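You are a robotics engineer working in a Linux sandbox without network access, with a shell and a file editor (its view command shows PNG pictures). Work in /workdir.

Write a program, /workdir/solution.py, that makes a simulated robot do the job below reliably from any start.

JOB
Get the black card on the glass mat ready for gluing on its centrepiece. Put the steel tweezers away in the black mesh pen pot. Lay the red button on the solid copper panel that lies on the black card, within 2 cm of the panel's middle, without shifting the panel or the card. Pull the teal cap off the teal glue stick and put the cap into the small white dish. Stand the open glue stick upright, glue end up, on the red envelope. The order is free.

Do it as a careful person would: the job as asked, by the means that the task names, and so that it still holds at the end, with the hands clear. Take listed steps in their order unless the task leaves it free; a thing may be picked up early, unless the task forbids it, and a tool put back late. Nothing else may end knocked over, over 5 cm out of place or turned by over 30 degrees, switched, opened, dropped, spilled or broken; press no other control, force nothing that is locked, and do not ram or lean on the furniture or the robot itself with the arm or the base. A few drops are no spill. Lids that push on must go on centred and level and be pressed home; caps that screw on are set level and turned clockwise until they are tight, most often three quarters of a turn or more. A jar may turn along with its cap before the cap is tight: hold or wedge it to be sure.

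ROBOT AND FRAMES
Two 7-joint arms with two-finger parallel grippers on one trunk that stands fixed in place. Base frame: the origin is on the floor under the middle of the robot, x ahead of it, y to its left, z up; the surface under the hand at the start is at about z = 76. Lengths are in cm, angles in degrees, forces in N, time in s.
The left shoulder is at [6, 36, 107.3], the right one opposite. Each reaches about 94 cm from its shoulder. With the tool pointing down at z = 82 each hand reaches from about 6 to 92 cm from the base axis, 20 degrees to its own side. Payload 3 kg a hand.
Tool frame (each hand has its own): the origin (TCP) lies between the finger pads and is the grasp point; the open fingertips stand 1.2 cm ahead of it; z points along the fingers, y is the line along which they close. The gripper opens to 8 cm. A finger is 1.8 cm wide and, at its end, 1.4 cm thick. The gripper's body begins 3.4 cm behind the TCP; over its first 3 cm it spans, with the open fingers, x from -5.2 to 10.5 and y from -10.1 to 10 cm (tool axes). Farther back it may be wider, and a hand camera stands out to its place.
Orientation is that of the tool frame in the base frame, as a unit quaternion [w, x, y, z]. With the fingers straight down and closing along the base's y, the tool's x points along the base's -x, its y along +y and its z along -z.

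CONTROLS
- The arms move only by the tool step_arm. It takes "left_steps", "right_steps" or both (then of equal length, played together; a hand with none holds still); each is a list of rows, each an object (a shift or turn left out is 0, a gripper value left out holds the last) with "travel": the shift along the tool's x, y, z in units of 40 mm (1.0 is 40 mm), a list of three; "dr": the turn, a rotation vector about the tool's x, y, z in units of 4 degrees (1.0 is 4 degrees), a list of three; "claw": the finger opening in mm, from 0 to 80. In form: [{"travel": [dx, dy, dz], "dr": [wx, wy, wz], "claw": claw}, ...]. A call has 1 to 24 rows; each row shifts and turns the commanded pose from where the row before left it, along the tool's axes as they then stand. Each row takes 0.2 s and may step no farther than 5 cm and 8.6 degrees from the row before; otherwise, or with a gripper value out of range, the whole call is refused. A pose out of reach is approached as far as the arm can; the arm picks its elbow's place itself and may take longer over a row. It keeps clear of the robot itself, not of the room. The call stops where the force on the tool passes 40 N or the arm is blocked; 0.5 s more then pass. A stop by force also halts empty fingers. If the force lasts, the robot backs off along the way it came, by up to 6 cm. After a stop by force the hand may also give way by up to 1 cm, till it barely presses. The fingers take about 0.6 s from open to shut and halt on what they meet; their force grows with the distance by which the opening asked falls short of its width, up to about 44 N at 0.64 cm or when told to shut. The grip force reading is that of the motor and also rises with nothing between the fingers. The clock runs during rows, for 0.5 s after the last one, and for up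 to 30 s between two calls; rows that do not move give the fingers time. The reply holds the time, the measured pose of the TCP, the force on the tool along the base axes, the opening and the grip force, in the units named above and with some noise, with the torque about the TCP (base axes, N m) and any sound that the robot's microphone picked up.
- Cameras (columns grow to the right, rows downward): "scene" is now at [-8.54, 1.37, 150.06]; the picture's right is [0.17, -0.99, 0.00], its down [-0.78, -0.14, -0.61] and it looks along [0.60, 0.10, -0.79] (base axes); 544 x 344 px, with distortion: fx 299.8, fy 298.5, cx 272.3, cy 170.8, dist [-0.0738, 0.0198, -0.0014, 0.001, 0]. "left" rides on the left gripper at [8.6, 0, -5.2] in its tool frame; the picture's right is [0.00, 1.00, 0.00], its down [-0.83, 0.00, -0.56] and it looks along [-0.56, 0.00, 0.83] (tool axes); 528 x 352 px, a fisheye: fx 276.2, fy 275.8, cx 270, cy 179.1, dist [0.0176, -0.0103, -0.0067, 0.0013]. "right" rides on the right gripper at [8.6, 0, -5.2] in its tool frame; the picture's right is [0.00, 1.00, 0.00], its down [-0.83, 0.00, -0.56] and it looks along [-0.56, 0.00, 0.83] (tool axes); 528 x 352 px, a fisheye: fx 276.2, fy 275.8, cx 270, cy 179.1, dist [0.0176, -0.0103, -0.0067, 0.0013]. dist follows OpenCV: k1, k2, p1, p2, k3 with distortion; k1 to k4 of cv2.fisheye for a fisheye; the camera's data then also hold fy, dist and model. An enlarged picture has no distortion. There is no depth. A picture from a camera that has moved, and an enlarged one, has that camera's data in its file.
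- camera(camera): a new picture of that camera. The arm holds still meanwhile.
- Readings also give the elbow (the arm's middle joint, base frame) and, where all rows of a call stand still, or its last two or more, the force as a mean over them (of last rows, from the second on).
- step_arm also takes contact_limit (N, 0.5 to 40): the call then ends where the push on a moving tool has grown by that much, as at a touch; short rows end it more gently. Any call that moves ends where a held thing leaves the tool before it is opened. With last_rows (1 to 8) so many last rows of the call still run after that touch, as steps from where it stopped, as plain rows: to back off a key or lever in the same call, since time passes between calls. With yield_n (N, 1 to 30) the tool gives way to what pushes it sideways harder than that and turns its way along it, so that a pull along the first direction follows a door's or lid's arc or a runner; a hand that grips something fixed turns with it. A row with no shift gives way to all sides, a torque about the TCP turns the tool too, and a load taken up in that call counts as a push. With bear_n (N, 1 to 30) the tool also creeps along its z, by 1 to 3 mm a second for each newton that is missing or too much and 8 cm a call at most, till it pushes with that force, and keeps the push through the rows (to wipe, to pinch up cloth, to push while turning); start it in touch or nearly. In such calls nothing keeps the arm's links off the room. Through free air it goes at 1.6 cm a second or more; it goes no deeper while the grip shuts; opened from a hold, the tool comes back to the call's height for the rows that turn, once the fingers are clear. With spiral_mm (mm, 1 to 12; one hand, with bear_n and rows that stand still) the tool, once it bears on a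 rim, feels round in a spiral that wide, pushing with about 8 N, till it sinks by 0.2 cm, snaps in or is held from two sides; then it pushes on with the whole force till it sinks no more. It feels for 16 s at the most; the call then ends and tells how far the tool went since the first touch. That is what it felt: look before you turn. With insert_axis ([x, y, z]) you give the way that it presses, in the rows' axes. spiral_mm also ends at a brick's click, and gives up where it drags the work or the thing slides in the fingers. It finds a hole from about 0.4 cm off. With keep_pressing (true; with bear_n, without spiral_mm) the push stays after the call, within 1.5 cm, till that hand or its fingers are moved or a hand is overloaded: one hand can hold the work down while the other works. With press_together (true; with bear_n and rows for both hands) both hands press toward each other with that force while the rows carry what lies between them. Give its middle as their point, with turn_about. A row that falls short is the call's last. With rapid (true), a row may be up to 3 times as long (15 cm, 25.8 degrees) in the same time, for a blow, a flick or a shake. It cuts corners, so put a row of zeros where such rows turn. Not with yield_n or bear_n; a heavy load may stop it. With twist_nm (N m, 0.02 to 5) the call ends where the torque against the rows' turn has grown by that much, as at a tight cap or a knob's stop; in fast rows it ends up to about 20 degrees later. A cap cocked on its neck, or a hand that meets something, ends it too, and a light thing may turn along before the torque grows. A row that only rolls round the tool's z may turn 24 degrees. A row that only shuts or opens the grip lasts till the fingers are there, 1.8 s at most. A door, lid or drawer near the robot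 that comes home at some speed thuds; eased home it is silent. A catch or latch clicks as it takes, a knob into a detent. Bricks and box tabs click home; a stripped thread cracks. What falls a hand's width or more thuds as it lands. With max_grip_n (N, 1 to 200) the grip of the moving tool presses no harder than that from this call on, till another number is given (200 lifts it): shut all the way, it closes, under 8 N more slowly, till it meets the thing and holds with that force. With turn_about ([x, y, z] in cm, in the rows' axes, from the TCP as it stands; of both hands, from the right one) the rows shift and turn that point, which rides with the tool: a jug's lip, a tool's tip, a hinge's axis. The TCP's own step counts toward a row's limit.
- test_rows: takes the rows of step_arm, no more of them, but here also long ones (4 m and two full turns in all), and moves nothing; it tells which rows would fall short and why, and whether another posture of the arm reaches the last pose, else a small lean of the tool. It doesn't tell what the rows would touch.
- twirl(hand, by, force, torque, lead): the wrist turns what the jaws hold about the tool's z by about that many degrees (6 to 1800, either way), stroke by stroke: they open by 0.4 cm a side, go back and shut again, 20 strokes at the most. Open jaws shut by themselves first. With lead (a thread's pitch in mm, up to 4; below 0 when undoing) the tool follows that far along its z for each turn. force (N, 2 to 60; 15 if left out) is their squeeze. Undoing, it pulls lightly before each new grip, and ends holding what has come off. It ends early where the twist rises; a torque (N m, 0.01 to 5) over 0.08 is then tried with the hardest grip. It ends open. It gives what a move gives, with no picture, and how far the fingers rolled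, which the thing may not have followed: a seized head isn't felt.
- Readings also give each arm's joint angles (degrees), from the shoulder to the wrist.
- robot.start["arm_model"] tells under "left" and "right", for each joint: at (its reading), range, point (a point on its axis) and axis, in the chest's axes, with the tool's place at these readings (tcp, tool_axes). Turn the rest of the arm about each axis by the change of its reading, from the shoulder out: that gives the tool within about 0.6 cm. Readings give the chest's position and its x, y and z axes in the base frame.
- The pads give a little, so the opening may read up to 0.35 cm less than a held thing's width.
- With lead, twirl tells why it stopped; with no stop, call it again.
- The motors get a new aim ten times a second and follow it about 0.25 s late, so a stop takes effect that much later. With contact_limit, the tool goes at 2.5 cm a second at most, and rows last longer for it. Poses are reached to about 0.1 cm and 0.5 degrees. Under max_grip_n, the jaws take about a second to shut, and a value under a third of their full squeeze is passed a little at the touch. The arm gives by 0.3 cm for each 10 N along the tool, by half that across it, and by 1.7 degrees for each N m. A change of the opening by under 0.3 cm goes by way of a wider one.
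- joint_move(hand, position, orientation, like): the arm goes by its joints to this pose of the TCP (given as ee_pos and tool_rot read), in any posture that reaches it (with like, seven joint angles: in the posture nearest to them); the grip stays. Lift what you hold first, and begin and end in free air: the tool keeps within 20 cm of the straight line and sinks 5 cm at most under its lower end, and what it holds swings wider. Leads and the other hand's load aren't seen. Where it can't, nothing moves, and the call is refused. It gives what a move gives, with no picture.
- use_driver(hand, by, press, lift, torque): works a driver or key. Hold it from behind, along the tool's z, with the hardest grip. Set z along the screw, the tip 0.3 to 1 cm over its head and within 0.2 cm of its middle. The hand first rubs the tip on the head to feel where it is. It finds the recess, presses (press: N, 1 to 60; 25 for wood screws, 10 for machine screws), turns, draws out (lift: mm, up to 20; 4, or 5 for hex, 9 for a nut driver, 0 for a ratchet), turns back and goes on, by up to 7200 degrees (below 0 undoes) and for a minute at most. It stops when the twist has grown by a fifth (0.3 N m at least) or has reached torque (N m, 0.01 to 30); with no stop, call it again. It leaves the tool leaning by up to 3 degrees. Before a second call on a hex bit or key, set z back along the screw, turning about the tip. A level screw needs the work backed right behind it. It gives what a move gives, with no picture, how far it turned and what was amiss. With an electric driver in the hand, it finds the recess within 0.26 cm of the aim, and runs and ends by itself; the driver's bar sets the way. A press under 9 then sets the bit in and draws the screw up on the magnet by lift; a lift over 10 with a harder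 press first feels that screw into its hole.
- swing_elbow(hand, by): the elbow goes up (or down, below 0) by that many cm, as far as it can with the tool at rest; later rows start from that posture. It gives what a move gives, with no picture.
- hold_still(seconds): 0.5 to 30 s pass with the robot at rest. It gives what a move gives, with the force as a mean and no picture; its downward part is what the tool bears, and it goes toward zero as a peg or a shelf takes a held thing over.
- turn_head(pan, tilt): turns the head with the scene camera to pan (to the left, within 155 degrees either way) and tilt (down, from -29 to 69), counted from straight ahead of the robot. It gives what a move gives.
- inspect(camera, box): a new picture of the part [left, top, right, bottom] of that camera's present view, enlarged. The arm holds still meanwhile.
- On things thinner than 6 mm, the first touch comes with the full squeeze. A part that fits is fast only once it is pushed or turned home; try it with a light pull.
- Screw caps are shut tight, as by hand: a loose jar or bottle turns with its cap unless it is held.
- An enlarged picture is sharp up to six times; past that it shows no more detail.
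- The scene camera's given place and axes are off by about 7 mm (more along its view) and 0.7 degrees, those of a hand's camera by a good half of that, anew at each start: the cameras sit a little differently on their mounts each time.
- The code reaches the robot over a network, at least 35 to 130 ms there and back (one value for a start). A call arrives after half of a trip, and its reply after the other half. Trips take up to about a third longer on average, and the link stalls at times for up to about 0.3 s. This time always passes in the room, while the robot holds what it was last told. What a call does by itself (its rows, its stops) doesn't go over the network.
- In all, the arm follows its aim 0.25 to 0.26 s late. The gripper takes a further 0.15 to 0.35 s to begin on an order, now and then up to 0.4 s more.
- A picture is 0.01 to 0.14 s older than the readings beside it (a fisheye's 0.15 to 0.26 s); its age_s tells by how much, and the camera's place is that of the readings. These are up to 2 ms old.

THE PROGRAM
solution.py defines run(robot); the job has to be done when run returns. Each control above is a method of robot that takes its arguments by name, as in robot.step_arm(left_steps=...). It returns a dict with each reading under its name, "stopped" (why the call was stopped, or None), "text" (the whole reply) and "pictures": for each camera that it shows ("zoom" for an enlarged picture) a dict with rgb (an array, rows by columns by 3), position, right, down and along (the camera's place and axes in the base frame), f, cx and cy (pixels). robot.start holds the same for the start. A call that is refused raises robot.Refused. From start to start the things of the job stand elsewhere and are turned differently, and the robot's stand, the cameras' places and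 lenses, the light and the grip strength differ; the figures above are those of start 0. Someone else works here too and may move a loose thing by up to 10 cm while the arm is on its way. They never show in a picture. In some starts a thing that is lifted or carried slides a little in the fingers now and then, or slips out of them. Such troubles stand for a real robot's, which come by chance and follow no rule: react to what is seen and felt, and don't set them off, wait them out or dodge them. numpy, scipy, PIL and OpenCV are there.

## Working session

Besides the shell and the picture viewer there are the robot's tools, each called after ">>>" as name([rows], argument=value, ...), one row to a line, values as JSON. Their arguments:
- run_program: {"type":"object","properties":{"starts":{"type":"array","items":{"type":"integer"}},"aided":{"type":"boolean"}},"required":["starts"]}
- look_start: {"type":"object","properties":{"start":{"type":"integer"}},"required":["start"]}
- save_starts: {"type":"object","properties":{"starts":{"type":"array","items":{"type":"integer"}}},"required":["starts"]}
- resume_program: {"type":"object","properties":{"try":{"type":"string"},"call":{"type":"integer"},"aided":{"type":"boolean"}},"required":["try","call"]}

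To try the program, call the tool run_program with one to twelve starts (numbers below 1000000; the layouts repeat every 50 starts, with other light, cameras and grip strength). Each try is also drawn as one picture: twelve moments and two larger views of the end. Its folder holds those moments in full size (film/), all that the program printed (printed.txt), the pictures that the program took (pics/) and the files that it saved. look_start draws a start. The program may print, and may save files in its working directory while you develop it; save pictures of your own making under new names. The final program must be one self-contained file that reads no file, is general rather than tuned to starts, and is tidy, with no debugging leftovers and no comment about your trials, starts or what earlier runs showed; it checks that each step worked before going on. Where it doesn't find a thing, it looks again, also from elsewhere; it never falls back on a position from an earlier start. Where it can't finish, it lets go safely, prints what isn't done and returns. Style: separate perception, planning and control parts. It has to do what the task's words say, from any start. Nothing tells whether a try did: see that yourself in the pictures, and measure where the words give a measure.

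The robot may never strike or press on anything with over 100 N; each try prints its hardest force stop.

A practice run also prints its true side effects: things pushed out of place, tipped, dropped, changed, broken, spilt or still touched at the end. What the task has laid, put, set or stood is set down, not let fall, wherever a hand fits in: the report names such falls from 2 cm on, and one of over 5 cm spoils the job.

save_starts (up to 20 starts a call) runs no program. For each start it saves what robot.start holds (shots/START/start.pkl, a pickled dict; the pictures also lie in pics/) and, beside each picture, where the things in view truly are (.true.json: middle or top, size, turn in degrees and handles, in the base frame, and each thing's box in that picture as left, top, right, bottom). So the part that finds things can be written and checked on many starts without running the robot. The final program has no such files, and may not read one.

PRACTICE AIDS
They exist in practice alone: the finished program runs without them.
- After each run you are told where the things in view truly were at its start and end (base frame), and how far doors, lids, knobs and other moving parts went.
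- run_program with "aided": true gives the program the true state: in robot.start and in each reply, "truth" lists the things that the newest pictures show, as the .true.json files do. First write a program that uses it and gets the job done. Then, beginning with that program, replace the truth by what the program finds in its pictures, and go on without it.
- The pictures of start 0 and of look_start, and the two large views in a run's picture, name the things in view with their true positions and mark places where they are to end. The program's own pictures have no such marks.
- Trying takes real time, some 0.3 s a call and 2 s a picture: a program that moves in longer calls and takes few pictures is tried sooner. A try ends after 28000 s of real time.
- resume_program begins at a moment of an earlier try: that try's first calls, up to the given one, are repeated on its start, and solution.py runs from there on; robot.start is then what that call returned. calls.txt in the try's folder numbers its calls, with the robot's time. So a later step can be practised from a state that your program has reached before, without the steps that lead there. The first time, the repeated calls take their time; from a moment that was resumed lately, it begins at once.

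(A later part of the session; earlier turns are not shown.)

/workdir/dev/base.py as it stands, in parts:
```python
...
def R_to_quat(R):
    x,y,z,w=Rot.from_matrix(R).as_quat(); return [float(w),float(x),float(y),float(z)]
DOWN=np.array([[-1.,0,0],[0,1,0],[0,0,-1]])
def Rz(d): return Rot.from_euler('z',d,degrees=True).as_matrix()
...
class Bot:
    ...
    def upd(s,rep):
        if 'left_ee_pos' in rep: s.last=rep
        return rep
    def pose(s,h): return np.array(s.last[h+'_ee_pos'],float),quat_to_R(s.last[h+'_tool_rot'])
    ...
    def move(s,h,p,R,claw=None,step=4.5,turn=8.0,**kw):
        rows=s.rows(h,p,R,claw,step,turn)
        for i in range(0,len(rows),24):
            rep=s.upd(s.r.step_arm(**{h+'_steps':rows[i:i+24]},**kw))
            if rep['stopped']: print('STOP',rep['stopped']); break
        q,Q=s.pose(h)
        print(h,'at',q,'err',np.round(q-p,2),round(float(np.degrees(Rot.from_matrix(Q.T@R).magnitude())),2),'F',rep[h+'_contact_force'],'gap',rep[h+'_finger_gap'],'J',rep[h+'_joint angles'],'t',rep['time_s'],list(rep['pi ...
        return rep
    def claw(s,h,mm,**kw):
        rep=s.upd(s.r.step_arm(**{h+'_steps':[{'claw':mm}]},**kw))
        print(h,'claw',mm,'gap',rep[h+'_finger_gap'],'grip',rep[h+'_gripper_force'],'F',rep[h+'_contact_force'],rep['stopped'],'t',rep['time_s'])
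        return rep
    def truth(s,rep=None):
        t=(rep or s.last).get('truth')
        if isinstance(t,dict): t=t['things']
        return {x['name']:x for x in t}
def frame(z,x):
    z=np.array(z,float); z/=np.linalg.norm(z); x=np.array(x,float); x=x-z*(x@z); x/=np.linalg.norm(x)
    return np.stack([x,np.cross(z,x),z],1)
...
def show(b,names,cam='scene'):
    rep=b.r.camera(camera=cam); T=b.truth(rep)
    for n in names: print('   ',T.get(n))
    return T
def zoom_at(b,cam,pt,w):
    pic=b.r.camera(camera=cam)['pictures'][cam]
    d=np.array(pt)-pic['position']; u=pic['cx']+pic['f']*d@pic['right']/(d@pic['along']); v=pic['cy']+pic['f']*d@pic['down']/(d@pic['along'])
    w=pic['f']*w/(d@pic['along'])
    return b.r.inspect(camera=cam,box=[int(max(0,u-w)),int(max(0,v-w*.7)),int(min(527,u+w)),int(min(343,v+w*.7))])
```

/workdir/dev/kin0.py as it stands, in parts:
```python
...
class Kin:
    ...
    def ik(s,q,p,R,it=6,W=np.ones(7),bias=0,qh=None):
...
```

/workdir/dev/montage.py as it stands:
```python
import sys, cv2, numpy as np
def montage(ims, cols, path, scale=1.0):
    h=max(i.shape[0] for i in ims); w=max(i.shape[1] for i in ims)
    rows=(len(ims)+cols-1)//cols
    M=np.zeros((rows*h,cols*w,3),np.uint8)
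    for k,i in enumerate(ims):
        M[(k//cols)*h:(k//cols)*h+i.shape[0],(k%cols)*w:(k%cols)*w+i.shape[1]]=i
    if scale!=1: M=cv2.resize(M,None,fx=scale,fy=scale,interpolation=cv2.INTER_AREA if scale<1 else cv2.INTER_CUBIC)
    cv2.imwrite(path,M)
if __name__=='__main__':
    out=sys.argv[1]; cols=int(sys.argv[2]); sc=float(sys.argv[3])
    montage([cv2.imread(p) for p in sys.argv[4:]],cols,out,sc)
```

View /workdir/view/a.png

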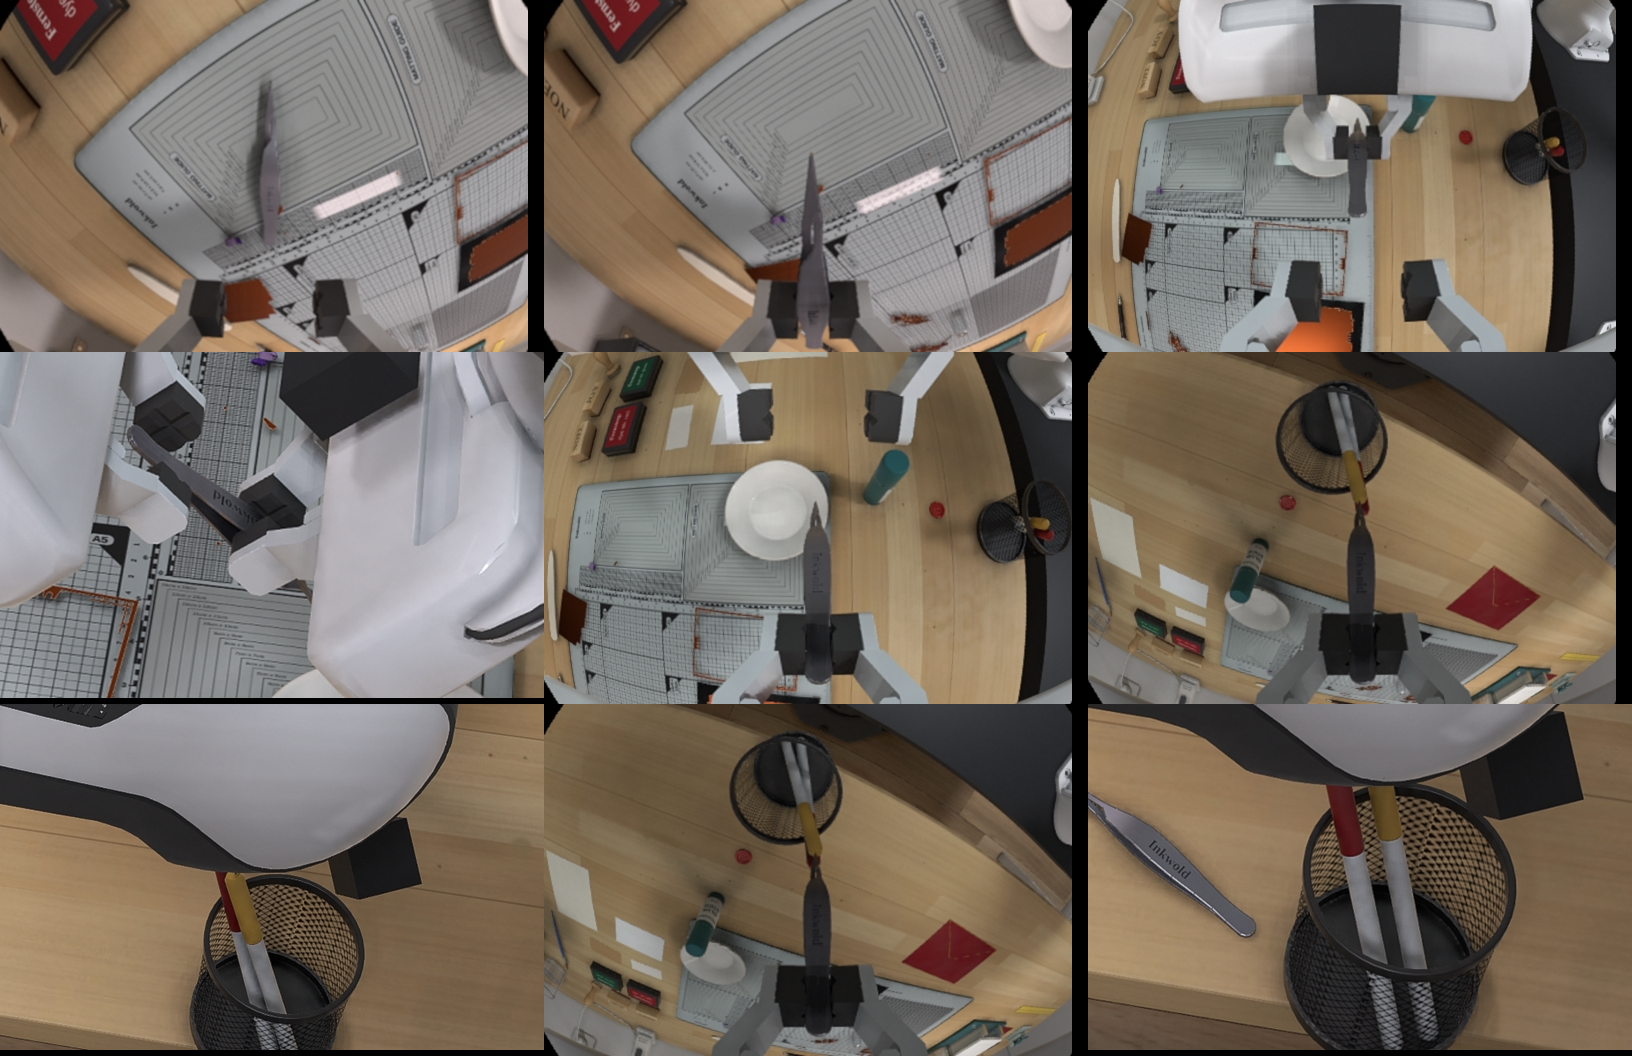

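```bash
cd /workdir; sed -n '3,/^if __name__/p' dev/kin0.py | sed '$d' > dev/kin0b.py; cat > dev/e4.py <<'E'
def run(robot):
    b=Bot(robot); T=b.truth(robot.start)
    K={h:Kin(robot.start['arm_model'][h],np.array(robot.start['chest position'])) for h in ('left','right')}
    def jm(h,p,R,seed):
        q=np.array(seed,float)
        for i in range(30): q=K[h].ik(q,np.array(p,float),R,it=1,bias=0.2,qh=np.array(seed,float))
        q=K[h].ik(q,np.array(p,float),R)
        t0=b.last['time_s']
        rep=b.upd(robot.joint_move(hand=h,position=[float(v) for v in p],orientation=R_to_quat(R),like=[float(v) for v in q]))
        print('JM',h,q,rep[h+'_joint angles'],np.array(rep[h+'_ee_pos'])-p,rep['stopped'],rep['time_s']-t0, rep['text'][:100].split('time_s')[0])
    b.move('left',[45,36,100],DOWN); b.move('right',[45,-30,100],DOWN)
    T=show(b,['button','glue stick','pen pot'])
    c=np.array(T['button']['centre']); R=Rz(160)@DOWN
    R=Rz(-110)@DOWN
    c=np.array([37.0,-6.4,76.2])
    g=np.array([45.0,-8.0,76.0])
    def side(az,p): 
        d=np.array([np.cos(np.radians(az)),np.sin(np.radians(az)),0]); return frame(d*np.cos(np.radians(p))-np.array([0,0,np.sin(np.radians(p))]),[0,0,1])
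    R1=side(90,45); p1=g+[0,0,8.4]
    jm('right',p1-R1[:,2]*6+[0,0,8],R1,[20,10,10,125,60,50,90]); b.claw('right',50)
    b.move('right',p1-R1[:,2]*6,R1); show(b,['glue stick','glue stick cap','pen pot'],'right')
    b.move('right',p1,R1,step=1); robot.camera(camera='right')
    b.claw('right',0); show(b,['glue stick','glue stick cap'],'right')
    b.move('right',p1+[0,0,4],R1,step=1); show(b,['glue stick','glue stick cap'],'right')
    h=np.array([45,10,80.]); b.move('right',h+[0,0,8.4],R1,step=2)
    R2=side(-90,20); p2=h+[0,0,4.3]
    jm('left',p2-R2[:,2]*8+[0,0,6],R2,[20,10,10,125,-60,50,40]); b.claw('left',50)
    b.move('left',p2-R2[:,2]*7,R2); show(b,['glue stick','glue stick cap'],'left')
    b.move('left',p2,R2,step=1); robot.camera(camera='left'); zoom_at(b,'scene',p2+[0,0,3],12)
    b.claw('left',0); show(b,['glue stick','glue stick cap'],'left')
    for k in range(8):
        p,_=b.pose('right'); rep=b.upd(robot.step_arm(right_steps=[{'travel':list(R1.T@np.array([0,0,0.2 if k<5 else 0.8])/4)}])); print(rep['right_ee_pos'],rep['right_contact_force'],rep['left_contact_force'],rep['left_ee_pos'],rep['stopped'],[l for l in rep['text'].split('\n') if 'sound' in l or 'heard' in l])
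    show(b,['glue stick','glue stick cap'],'left'); zoom_at(b,'scene',p2+[0,0,3],8)
    p,_=b.pose('right'); b.move('right',p+[0,-8,2],R1)
    robot.camera(camera='right'); robot.camera(camera='left')
    e=np.array([40.7,32.1,76.0]); R3=side(-110,20)
    b.move('left',e+[0,0,8],R3,step=2); robot.camera(camera='left')
    b.move('left',e+[0,0,5.0],R3,step=1)
    b.move('left',e+[0,0,3.8],R3,step=0.1,contact_limit=2)
    b.claw('left',50); p,_=b.pose('left'); b.move('left',p-R3[:,2]*7,R3,step=2); show(b,['glue stick','red envelope'],'left')
    b.move('left',p-R3[:,2]*7+[0,0,10],R3)
    d=np.array([55.9,-5.7,76.5]); R4=side(90,60)
    b.move('right',d+[0,0,9],R1); robot.camera(camera='right')
    b.move('right',d+[0,0,3.8],R1,step=1,contact_limit=4)
    b.move('right',d+[0,0,1.8],R1,step=0.1,contact_limit=2); show(b,['glue stick cap','small dish'],'right'); zoom_at(b,'scene',d,10)
    b.claw('right',40); p,_=b.pose('right'); b.move('right',p+[0,0,12],R1,step=2); show(b,['glue stick cap','small dish'],'right')
    R=Rz(180+20)@DOWN
    jm('right',c+[0,0,18],R,[20,10,10,125,0,50,-160]); b.claw('right',40)
    T=show(b,['button','pen pot'],'right'); c=np.array(T['button']['centre'])
    b.move('right',[c[0],c[1],78],R,step=2,contact_limit=5); b.move('right',[c[0],c[1],76.8],R,step=0.1,contact_limit=2)
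    p,_=b.pose('right'); b.move('right',p+[0,0,0.05],R); robot.camera(camera='right')
    b.claw('right',0); b.move('right',c+[0,0,18],R,step=2); show(b,['button'],'right')
    b.move('right',[58.7,19.5,92],Rz(120)@DOWN); b.move('right',[58.7,19.5,78.6],Rz(120)@DOWN,step=2); b.move('right',[58.7,19.5,77],Rz(120)@DOWN,step=0.1,contact_limit=2)
    p,Q=b.pose('right'); b.move('right',p+[0,0,0.08],Q); b.claw('right',35); b.move('right',p+[0,0,12],Q,step=2); show(b,['button','copper spacer panel','black card panel'],'right')
E
cat dev/base.py dev/kin0b.py dev/e4.py > solution.py
```

```text
(no output)
```

>>> run_program(starts=[0], aided=true)

```text
start 0: the program ran to its end; ended at 91 s after 73 calls; force stops 0; side effects: none; picture: runs/007_start0/film.png
truly, at the start (base frame, cm): steel craft tweezers middle [76.6, -2.2, 76.8], turned -122.0 degrees; pen pot middle [27.4, -3.6, 80.9], turned 25.0 degrees; button middle [37.0, -6.4, 76.2], turned -4.0 degrees; copper spacer panel middle [58.7, 19.5, 76.6], turned -93.0 degrees; glue stick middle [45.0, -8.0, 80.3], turned -90.0 degrees; small dish middle [55.9, -5.7, 77.7], turned -97.0 degrees; red envelope middle [40.7, 32.1, 76.0], turned 83.0 degrees; glue stick cap middle [45.0, -8.0, 84.1], turned -90.0 degrees; yellow gel pen cap middle [30.8, -2.6, 86.8], turned 25.0 degrees; red gel pen cap middle [30.4, -1.6, 86.7], turned 26.0 degrees; black card panel middle [58.7, 19.7, 76.5], turned -94.0 degrees; white background panel middle [61.5, -20.0, 76.0], turned -92.0 degrees; yellow gel pen middle [28.3, -3.8, 82.3], turned 25.0 degrees; red gel pen middle [27.8, -2.8, 82.3], turned 26.0 degrees; copper art deco frame middle [59.6, 9.6, 76.5], turned -95.0 degrees; glass craft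 mat middle [69.1, 19.7, 76.2], turned -90.0 degrees
truly, at the end (base frame, cm): steel craft tweezers middle [76.6, -2.2, 76.8], turned -122.0 degrees; pen pot middle [27.1, -3.7, 80.9], turned 25.0 degrees; button middle [58.8, 19.4, 76.8], turned -84.0 degrees; copper spacer panel middle [58.7, 19.5, 76.6], turned -93.0 degrees; glue stick middle [40.8, 32.2, 80.4], turned -109.0 degrees; small dish middle [55.9, -5.7, 77.7], turned -97.0 degrees; red envelope middle [40.7, 32.1, 76.0], turned 83.0 degrees; black card panel middle [58.7, 19.7, 76.5], turned -94.0 degrees; copper art deco frame middle [59.6, 9.6, 76.5], turned -95.0 degrees; glass craft mat middle [69.1, 19.7, 76.2], turned -90.0 degrees; clear glue cap middle [72.7, 31.1, 78.1], turned -90.0 degrees; narrow copper tree tier middle [77.9, 26.3, 76.6], turned -43.0 degrees; copper tree base middle [78.0, 26.0, 76.6], turned -63.0 degrees; wide copper tree tier middle [78.5, 27.2, 76.5], turned -30.0 degrees; copper tree top middle [80.2, 24.4, 76.5], turned -63.0 degrees; glue stick cap middle [55.8, -5.6, 78.9], turned -90.0 degrees
truly, parts that move: tweezer leg turns from 0 (shut) to 4 (open) degrees: -0 at the start, -0 to -0 on the way, -0 at the end
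.2], 'size': [2.2, 2.1, 0.4], 'yaw': -4.0, 'tilt': 0, 'foot_top_z': [76.0, 76.4]}
    {'name': 'pen pot', 'centre': [27.4, -3.6, 80.9], 'size': [8.0, 8.0, 9.8], 'yaw': 25.0, 'tilt': 0, 'foot_top_z': [76.0, 85.8]}
right at [37.02 -6.53 77.88] err [ 0.02 -0.13 -0.12] 0.3 F [0.8, -0.7, 0.1] gap 4.06 J [30.7, 19.5, 9.7, 148.9, -14.4, 12.3, -146.3] t 72.6 []
STOP stopped in row 9 (right hand): the force on the tool changed by as much as was asked; the commanded pose now lies on the row's line, as far along as the tool got
right at [36.94 -6.37 77.26] err [-0.06  0.03  0.46] 0.46 F [-0.8, 0.3, 0.3] gap 4.06 J [32.1, 20.7, 8.5, 148.3, -15.5, 12.0, -144.9] t 75.1 []
right at [36.81 -6.39 77.26] err [-0.13 -0.02 -0.05] 0.24 F [-0.6, 0.8, -0.5] gap 4.06 J [32.3, 20.6, 8.4, 148.7, -15.6, 11.2, -144.4] t 76.0 []
right claw 0 gap 2.02 grip 44.4 F [0.5, 0.8, 0.1] None t 77.4
right at [37.09 -6.45 94.29] err [ 0.09 -0.05  0.09] 0.22 F [-1.1, 0.1, -0.3] gap 2.02 J [25.6, -8.8, 18.4, 149.5, 4.3, 38.8, -159.4] t 79.8 []
    {'name': 'button', 'centre': [37.2, -6.4, 93.3], 'size': [2.2, 2.1, 0.4], 'yaw': -4.0, 'tilt': 1, 'foot_top_z': [93.1, 93.5]}
right at [58.59 19.5  92.07] err [-0.11  0.    0.07] 0.19 F [-0.5, 0.1, 1.3] gap 2.02 J [40.8, 50.0, 9.1, 65.3, -7.8, 65.3, -69.9] t 82.6 []
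right at [58.72 19.61 78.67] err [0.02 0.11 0.07] 0.27 F [-0.6, 0.6, 1.1] gap 2.02 J [40.9, 62.2, 8.7, 63.7, -9.1, 54.6, -69.8] t 84.7 []
STOP stopped in row 9 (right hand): the force on the tool changed by as much as was asked; the commanded pose now lies on the row's line, as far along as the tool got
right at [58.74 19.48 77.83] err [ 0.04 -0.02  0.83] 0.27 F [0.4, -0.3, -0.6] gap 2.02 J [40.9, 63.0, 8.7, 63.4, -9.2, 54.1, -69.8] t 87.2 []
right at [58.74 19.49 77.83] err [ 0.    0.01 -0.08] 0.0 F [-0.4, -0.1, -0.2] gap 2.02 J [40.9, 63.0, 8.7, 63.4, -9.2, 54.1, -69.8] t 88.1 []
right claw 35 gap 3.54 grip 0.1 F [0.2, 0.5, 0.2] None t 89.3
right at [58.7  19.63 89.75] err [-0.04  0.15 -0.08] 0.0 F [0.2, 0.8, -0.3] gap 3.54 J [40.0, 51.9, 10.3, 65.5, -8.7, 63.3, -69.8] t 91.2 []
    {'name': 'button', 'centre': [58.8, 19.4, 76.8], 'size': [2.2, 2.1, 0.4], 'yaw': -84.0, 'tilt': 0, 'foot_top_z': [76.6, 76.9]}
    {'name': 'copper spacer panel', 'centre': [58.7, 19.5, 76.6], 'size': [7.8, 11.7, 0.0], 'yaw': -93.0, 'tilt': 0, 'foot_top_z': [76.5, 76.6]}
    {'name': 'black card panel', 'centre': [58.7, 19.7, 76.5], 'size': [10.4, 14.3, 0.0], 'yaw': -94.0, 'tilt': 0, 'foot_top_z': [76.5, 76.5]}
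```

```bash
cd /workdir; cut -c1-200 runs/007_start0/printed.txt | sed "s/'size': \[[^]]*\], //; s/J \[[^]]*\]//" ; ls runs/007_start0/pics/*.png | xargs -n1 basename | tr '\n' ' '
```

```text
left at [45.16 36.06 99.84] err [ 0.16  0.06 -0.16] 0.16 F [0.3, -0.7, 0.1] gap 8.02  t 1.6 []
right at [ 44.93 -29.97  99.9 ] err [-0.07  0.03 -0.1 ] 0.11 F [-0.2, 0.0, 0.1] gap 8.0  t 3.5 []
    {'name': 'button', 'centre': [37.0, -6.4, 76.2], 'yaw': -4.0, 'tilt': 0, 'foot_top_z': [76.0, 76.4]}
    {'name': 'glue stick', 'centre': [45.0, -8.0, 80.3], 'yaw': -90.0, 'tilt': 0, 'foot_top_z': [76.0, 84.7]}
    {'name': 'pen pot', 'centre': [27.4, -3.6, 80.9], 'yaw': 25.0, 'tilt': 0, 'foot_top_z': [76.0, 85.8]}
JM right [ 16.79  -7.94   4.8  149.48  70.83  44.82  55.59] [19.4, -7.9, 2.4, 149.5, 70.5, 44.5, 55.8] [-0.01  0.03 -0.02] None 2.7 
right claw 50 gap 4.99 grip 0.2 F [0.2, 0.2, -0.1] None t 7.5
right at [ 45.03 -12.2   88.55] err [ 0.03  0.04 -0.09] 0.24 F [0.1, 0.2, 0.7] gap 4.99  t 8.5 []
    {'name': 'glue stick', 'centre': [45.0, -8.0, 80.3], 'yaw': -90.0, 'tilt': 0, 'foot_top_z': [76.0, 84.7]}
    {'name': 'glue stick cap', 'centre': [45.0, -8.0, 84.1], 'yaw': -90.0, 'tilt': 0, 'foot_top_z': [82.4, 85.7]}
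    {'name': 'pen pot', 'centre': [27.4, -3.6, 80.9], 'yaw': 25.0, 'tilt': 0, 'foot_top_z': [76.0, 85.8]}
right at [45.07 -8.04 84.52] err [ 0.07 -0.04  0.12] 0.31 F [-0.4, -1.1, -0.5] gap 4.99  t 10.6 []
right claw 0 gap 2.44 grip 44.3 F [0.5, 0.6, 0.2] None t 12.5
    {'name': 'glue stick', 'centre': [45.0, -8.0, 80.4], 'yaw': -90.0, 'tilt': 1, 'foot_top_z': [76.0, 84.7]}
    {'name': 'glue stick cap', 'centre': [45.1, -8.0, 84.1], 'yaw': -90.0, 'tilt': 1, 'foot_top_z': [82.4, 85.7]}
right at [44.94 -8.   88.26] err [-0.06  0.   -0.14] 0.5 F [-0.3, 0.3, -0.6] gap 2.44  t 14.1 []
    {'name': 'glue stick', 'centre': [44.9, -7.9, 84.1], 'yaw': -90.0, 'tilt': 1, 'foot_top_z': [79.7, 88.5]}
    {'name': 'glue stick cap', 'centre': [45.0, -7.9, 87.8], 'yaw': -90.0, 'tilt': 1, 'foot_top_z': [86.1, 89.5]}
right at [45.09 10.08 88.42] err [0.09 0.08 0.02] 0.45 F [0.3, 0.1, 0.5] gap 2.44  t 17.0 []
JM left [  3.16   4.2   -0.37 149.56  83.33  70.93  27.85] [5.2, 4.1, -2.3, 149.6, 83.4, 70.8, 27.9] [ 0.   -0.04 -0.02] None 2.8000000000000007 
left claw 50 gap 4.98 grip 0.1 F [-0.3, -1.0, 0.6] None t 21.1
left at [44.93 16.55 86.65] err [-0.07 -0.03 -0.04] 0.38 F [-0.4, 0.3, 0.1] gap 4.98  t 22.1 []
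    {'name': 'glue stick', 'centre': [45.0, 10.1, 84.2], 'yaw': -89.0, 'tilt': 0, 'foot_top_z': [79.9, 88.6]}
    {'name': 'glue stick cap', 'centre': [45.1, 10.1, 88.0], 'yaw': -89.0, 'tilt': 0, 'foot_top_z': [86.3, 89.6]}
left at [45.05 10.09 84.35] err [0.05 0.09 0.05] 0.42 F [0.3, -0.5, 0.6] gap 4.98  t 24.4 []
left claw 0 gap 2.34 grip 43.9 F [-0.4, 0.5, 0.0] None t 26.1
    {'name': 'glue stick', 'centre': [45.0, 10.1, 84.2], 'yaw': -90.0, 'tilt': 0, 'foot_top_z': [79.9, 88.6]}
    {'name': 'glue stick cap', 'centre': [45.0, 10.1, 88.0], 'yaw': -89.0, 'tilt': 0, 'foot_top_z': [86.3, 89.6]}
[45.05, 10.06, 88.52] [-0.5, 0.7, -3.4] [-1.1, 0.3, 3.3] [45.05, 10.07, 84.43] None []
[45.06, 10.07, 88.66] [1.5, -0.9, -8.7] [-2.1, 1.2, 8.3] [45.03, 10.05, 84.57] None []
[44.99, 9.95, 89.08] [-0.4, 0.5, 0.0] [-0.4, -1.5, 0.2] [45.03, 10.03, 84.33] None ['heard: pop']
[45.02, 9.93, 89.24] [0.4, 1.4, 0.6] [0.5, -1.9, 0.9] [45.03, 10.02, 84.34] None []
[45.03, 9.96, 89.43] [0.3, 1.0, 0.0] [-0.5, -0.9, -0.1] [45.04, 10.04, 84.33] None []
[45.0, 9.94, 90.25] [0.3, 1.5, -0.5] [-0.6, -1.2, -0.3] [45.03, 10.04, 84.34] None []
[44.99, 9.99, 91.06] [-0.2, 0.2, -0.5] [0.2, -0.2, -0.7] [45.06, 10.08, 84.33] None []
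[44.96, 10.08, 91.91] [-0.2, 0.8, -0.2] [0.6, 0.1, 0.0] [45.05, 10.07, 84.33] None []
    {'name': 'glue stick', 'centre': [45.0, 10.1, 84.3], 'yaw': -90.0, 'tilt': 0, 'foot_top_z': [79.9, 88.6]}
    {'name': 'glue stick cap', 'centre': [45.0, 10.1, 91.5], 'yaw': -89.0, 'tilt': 0, 'foot_top_z': [89.8, 93.1]}
right at [44.88  1.84 93.97] err [-0.08 -0.24  0.06] 0.41 F [0.4, 0.4, -0.6] gap 2.44  t 36.1 []
left at [40.63 32.03 83.96] err [-0.07 -0.07 -0.04] 0.28 F [-0.4, -1.0, -0.6] gap 2.34  t 39.5 []
left at [40.61 32.18 81.03] err [-0.09  0.08  0.03] 0.15 F [0.4, -0.6, -0.7] gap 2.34  t 40.9 []
STOP stopped in row 9 (left hand): the force on the tool changed by as much as was asked; the commanded pose now lies on the row's line, as far along as the tool got
left at [40.76 32.14 80.49] err [0.06 0.04 0.69] 0.15 F [-0.3, 0.0, 0.4] gap 2.34  t 43.3 []
left claw 50 gap 4.96 grip 0.1 F [-0.1, -0.6, -0.5] None t 44.6
left at [42.98 38.19 82.93] err [-0.04 -0.13  0.05] 0.5 F [-0.7, 0.4, 0.2] gap 4.96  t 46.0 []
    {'name': 'glue stick', 'centre': [40.8, 32.2, 80.4], 'yaw': -109.0, 'tilt': 0, 'foot_top_z': [76.0, 84.7]}
    {'name': 'red envelope', 'centre': [40.7, 32.1, 76.0], 'yaw': 83.0, 'tilt': 0, 'foot_top_z': [76.0, 76.0]}
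left at [43.09 38.41 92.95] err [0.07 0.09 0.07] 0.29 F [0.1, -0.2, -0.3] gap 4.96  t 47.5 []
right at [55.96 -5.73 85.58] err [ 0.06 -0.03  0.08] 0.28 F [0.8, 0.2, 0.8] gap 2.44  t 49.0 []
right at [55.84 -5.68 80.23] err [-0.06  0.02 -0.07] 0.17 F [-0.6, -0.6, 0.6] gap 2.44  t 51.9 []
STOP stopped in row 11 (right hand): the force on the tool changed by as much as was asked; the commanded pose now lies on the row's line, as far along as the tool got
right at [55.83 -5.67 79.45] err [-0.07  0.03  1.15] 0.46 F [0.3, -0.2, 0.6] gap 2.44  t 54.6 []
    {'name': 'glue stick cap', 'centre': [55.8, -5.6, 79.0], 'yaw': -90.0, 'tilt': 1, 'foot_top_z': [77.3, 80.6]}
    {'name': 'small dish', 'centre': [55.9, -5.7, 77.7], 'yaw': -97.0, 'tilt': 0, 'foot_top_z': [76.5, 78.9]}
right claw 40 gap 4.06 grip 0.0 F [-0.3, 0.1, 0.2] None t 56.4
right at [55.87 -5.71 91.34] err [ 0.04 -0.04 -0.11] 0.41 F [0.6, 0.1, 0.0] gap 4.06  t 58.2 []
    {'name': 'glue stick cap', 'centre': [55.8, -5.6, 78.9], 'yaw': -90.0, 'tilt': 0, 'foot_top_z': [77.3, 80.6]}
    {'name': 'small dish', 'centre': [55.9, -5.7, 77.7], 'yaw': -97.0, 'tilt': 0, 'foot_top_z': [76.5, 78.9]}
JM right [  27.79   -8.55   16.25  149.6     3.82   38.66 -159.11] [27.9, -8.6, 16.1, 149.7, 4.0, 38.5, -159.2] [ 0.05 -0.01 -0.02] None 6.099999999999994 
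right claw 40 gap 4.06 grip 0.0 F [0.0, 0.4, 0.2] None t 65.3
    {'name': 'button', 'centre': [37.0, -6.4, 76.2], 'yaw': -4.0, 'tilt': 0, 'foot_top_z': [76.0, 76.4]}
    {'name': 'pen pot', 'centre': [27.4, -3.6, 80.9], 'yaw': 25.0, 'tilt': 0, 'foot_top_z': [76.0, 85.8]}
right at [37.02 -6.53 77.88] err [ 0.02 -0.13 -0.12] 0.3 F [0.8, -0.7, 0.1] gap 4.06  t 72.6 []
STOP stopped in row 9 (right hand): the force on the tool changed by as much as was asked; the commanded pose now lies on the row's line, as far along as the tool got
right at [36.94 -6.37 77.26] err [-0.06  0.03  0.46] 0.46 F [-0.8, 0.3, 0.3] gap 4.06  t 75.1 []
right at [36.81 -6.39 77.26] err [-0.13 -0.02 -0.05] 0.24 F [-0.6, 0.8, -0.5] gap 4.06  t 76.0 []
right claw 0 gap 2.02 grip 44.4 F [0.5, 0.8, 0.1] None t 77.4
right at [37.09 -6.45 94.29] err [ 0.09 -0.05  0.09] 0.22 F [-1.1, 0.1, -0.3] gap 2.02  t 79.8 []
    {'name': 'button', 'centre': [37.2, -6.4, 93.3], 'yaw': -4.0, 'tilt': 1, 'foot_top_z': [93.1, 93.5]}
right at [58.59 19.5  92.07] err [-0.11  0.    0.07] 0.19 F [-0.5, 0.1, 1.3] gap 2.02  t 82.6 []
right at [58.72 19.61 78.67] err [0.02 0.11 0.07] 0.27 F [-0.6, 0.6, 1.1] gap 2.02  t 84.7 []
STOP stopped in row 9 (right hand): the force on the tool changed by as much as was asked; the commanded pose now lies on the row's line, as far along as the tool got
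right at [58.74 19.48 77.83] err [ 0.04 -0.02  0.83] 0.27 F [0.4, -0.3, -0.6] gap 2.02  t 87.2 []
right at [58.74 19.49 77.83] err [ 0.    0.01 -0.08] 0.0 F [-0.4, -0.1, -0.2] gap 2.02  t 88.1 []
right claw 35 gap 3.54 grip 0.1 F [0.2, 0.5, 0.2] None t 89.3
right at [58.7  19.63 89.75] err [-0.04  0.15 -0.08] 0.0 F [0.2, 0.8, -0.3] gap 3.54  t 91.2 []
    {'name': 'button', 'centre': [58.8, 19.4, 76.8], 'yaw': -84.0, 'tilt': 0, 'foot_top_z': [76.6, 76.9]}
    {'name': 'copper spacer panel', 'centre': [58.7, 19.5, 76.6], 'yaw': -93.0, 'tilt': 0, 'foot_top_z': [76.5, 76.6]}
    {'name': 'black card panel', 'centre': [58.7, 19.7, 76.5], 'yaw': -94.0, 'tilt': 0, 'foot_top_z': [76.5, 76.5]}
000_left.png 000_right.png 000_scene.png 003_scene.png 007_right.png 010_right.png 012_right.png 015_right.png 021_left.png 023_left.png 024_scene.png 025_zoom.png 027_left.png 037_left.png 038_scene.png 039_zoom.png 041_right.png 042_left.png 044_left.png 051_left.png 054_right.png 058_right.png 059_scene.png 060_zoom.png 063_right.png 067_right.png 072_right.png 076_right.png 084_right.png 
```

```bash
cd /workdir/runs/007_start0/pics; python3 /workdir/dev/montage.py /workdir/view/a.png 3 1 007_right.png 015_right.png 021_left.png 025_zoom.png 027_left.png 039_zoom.png 044_left.png 051_left.png 054_right.png 063_right.png 076_right.png 084_right.png
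```

```text
(no output)
```

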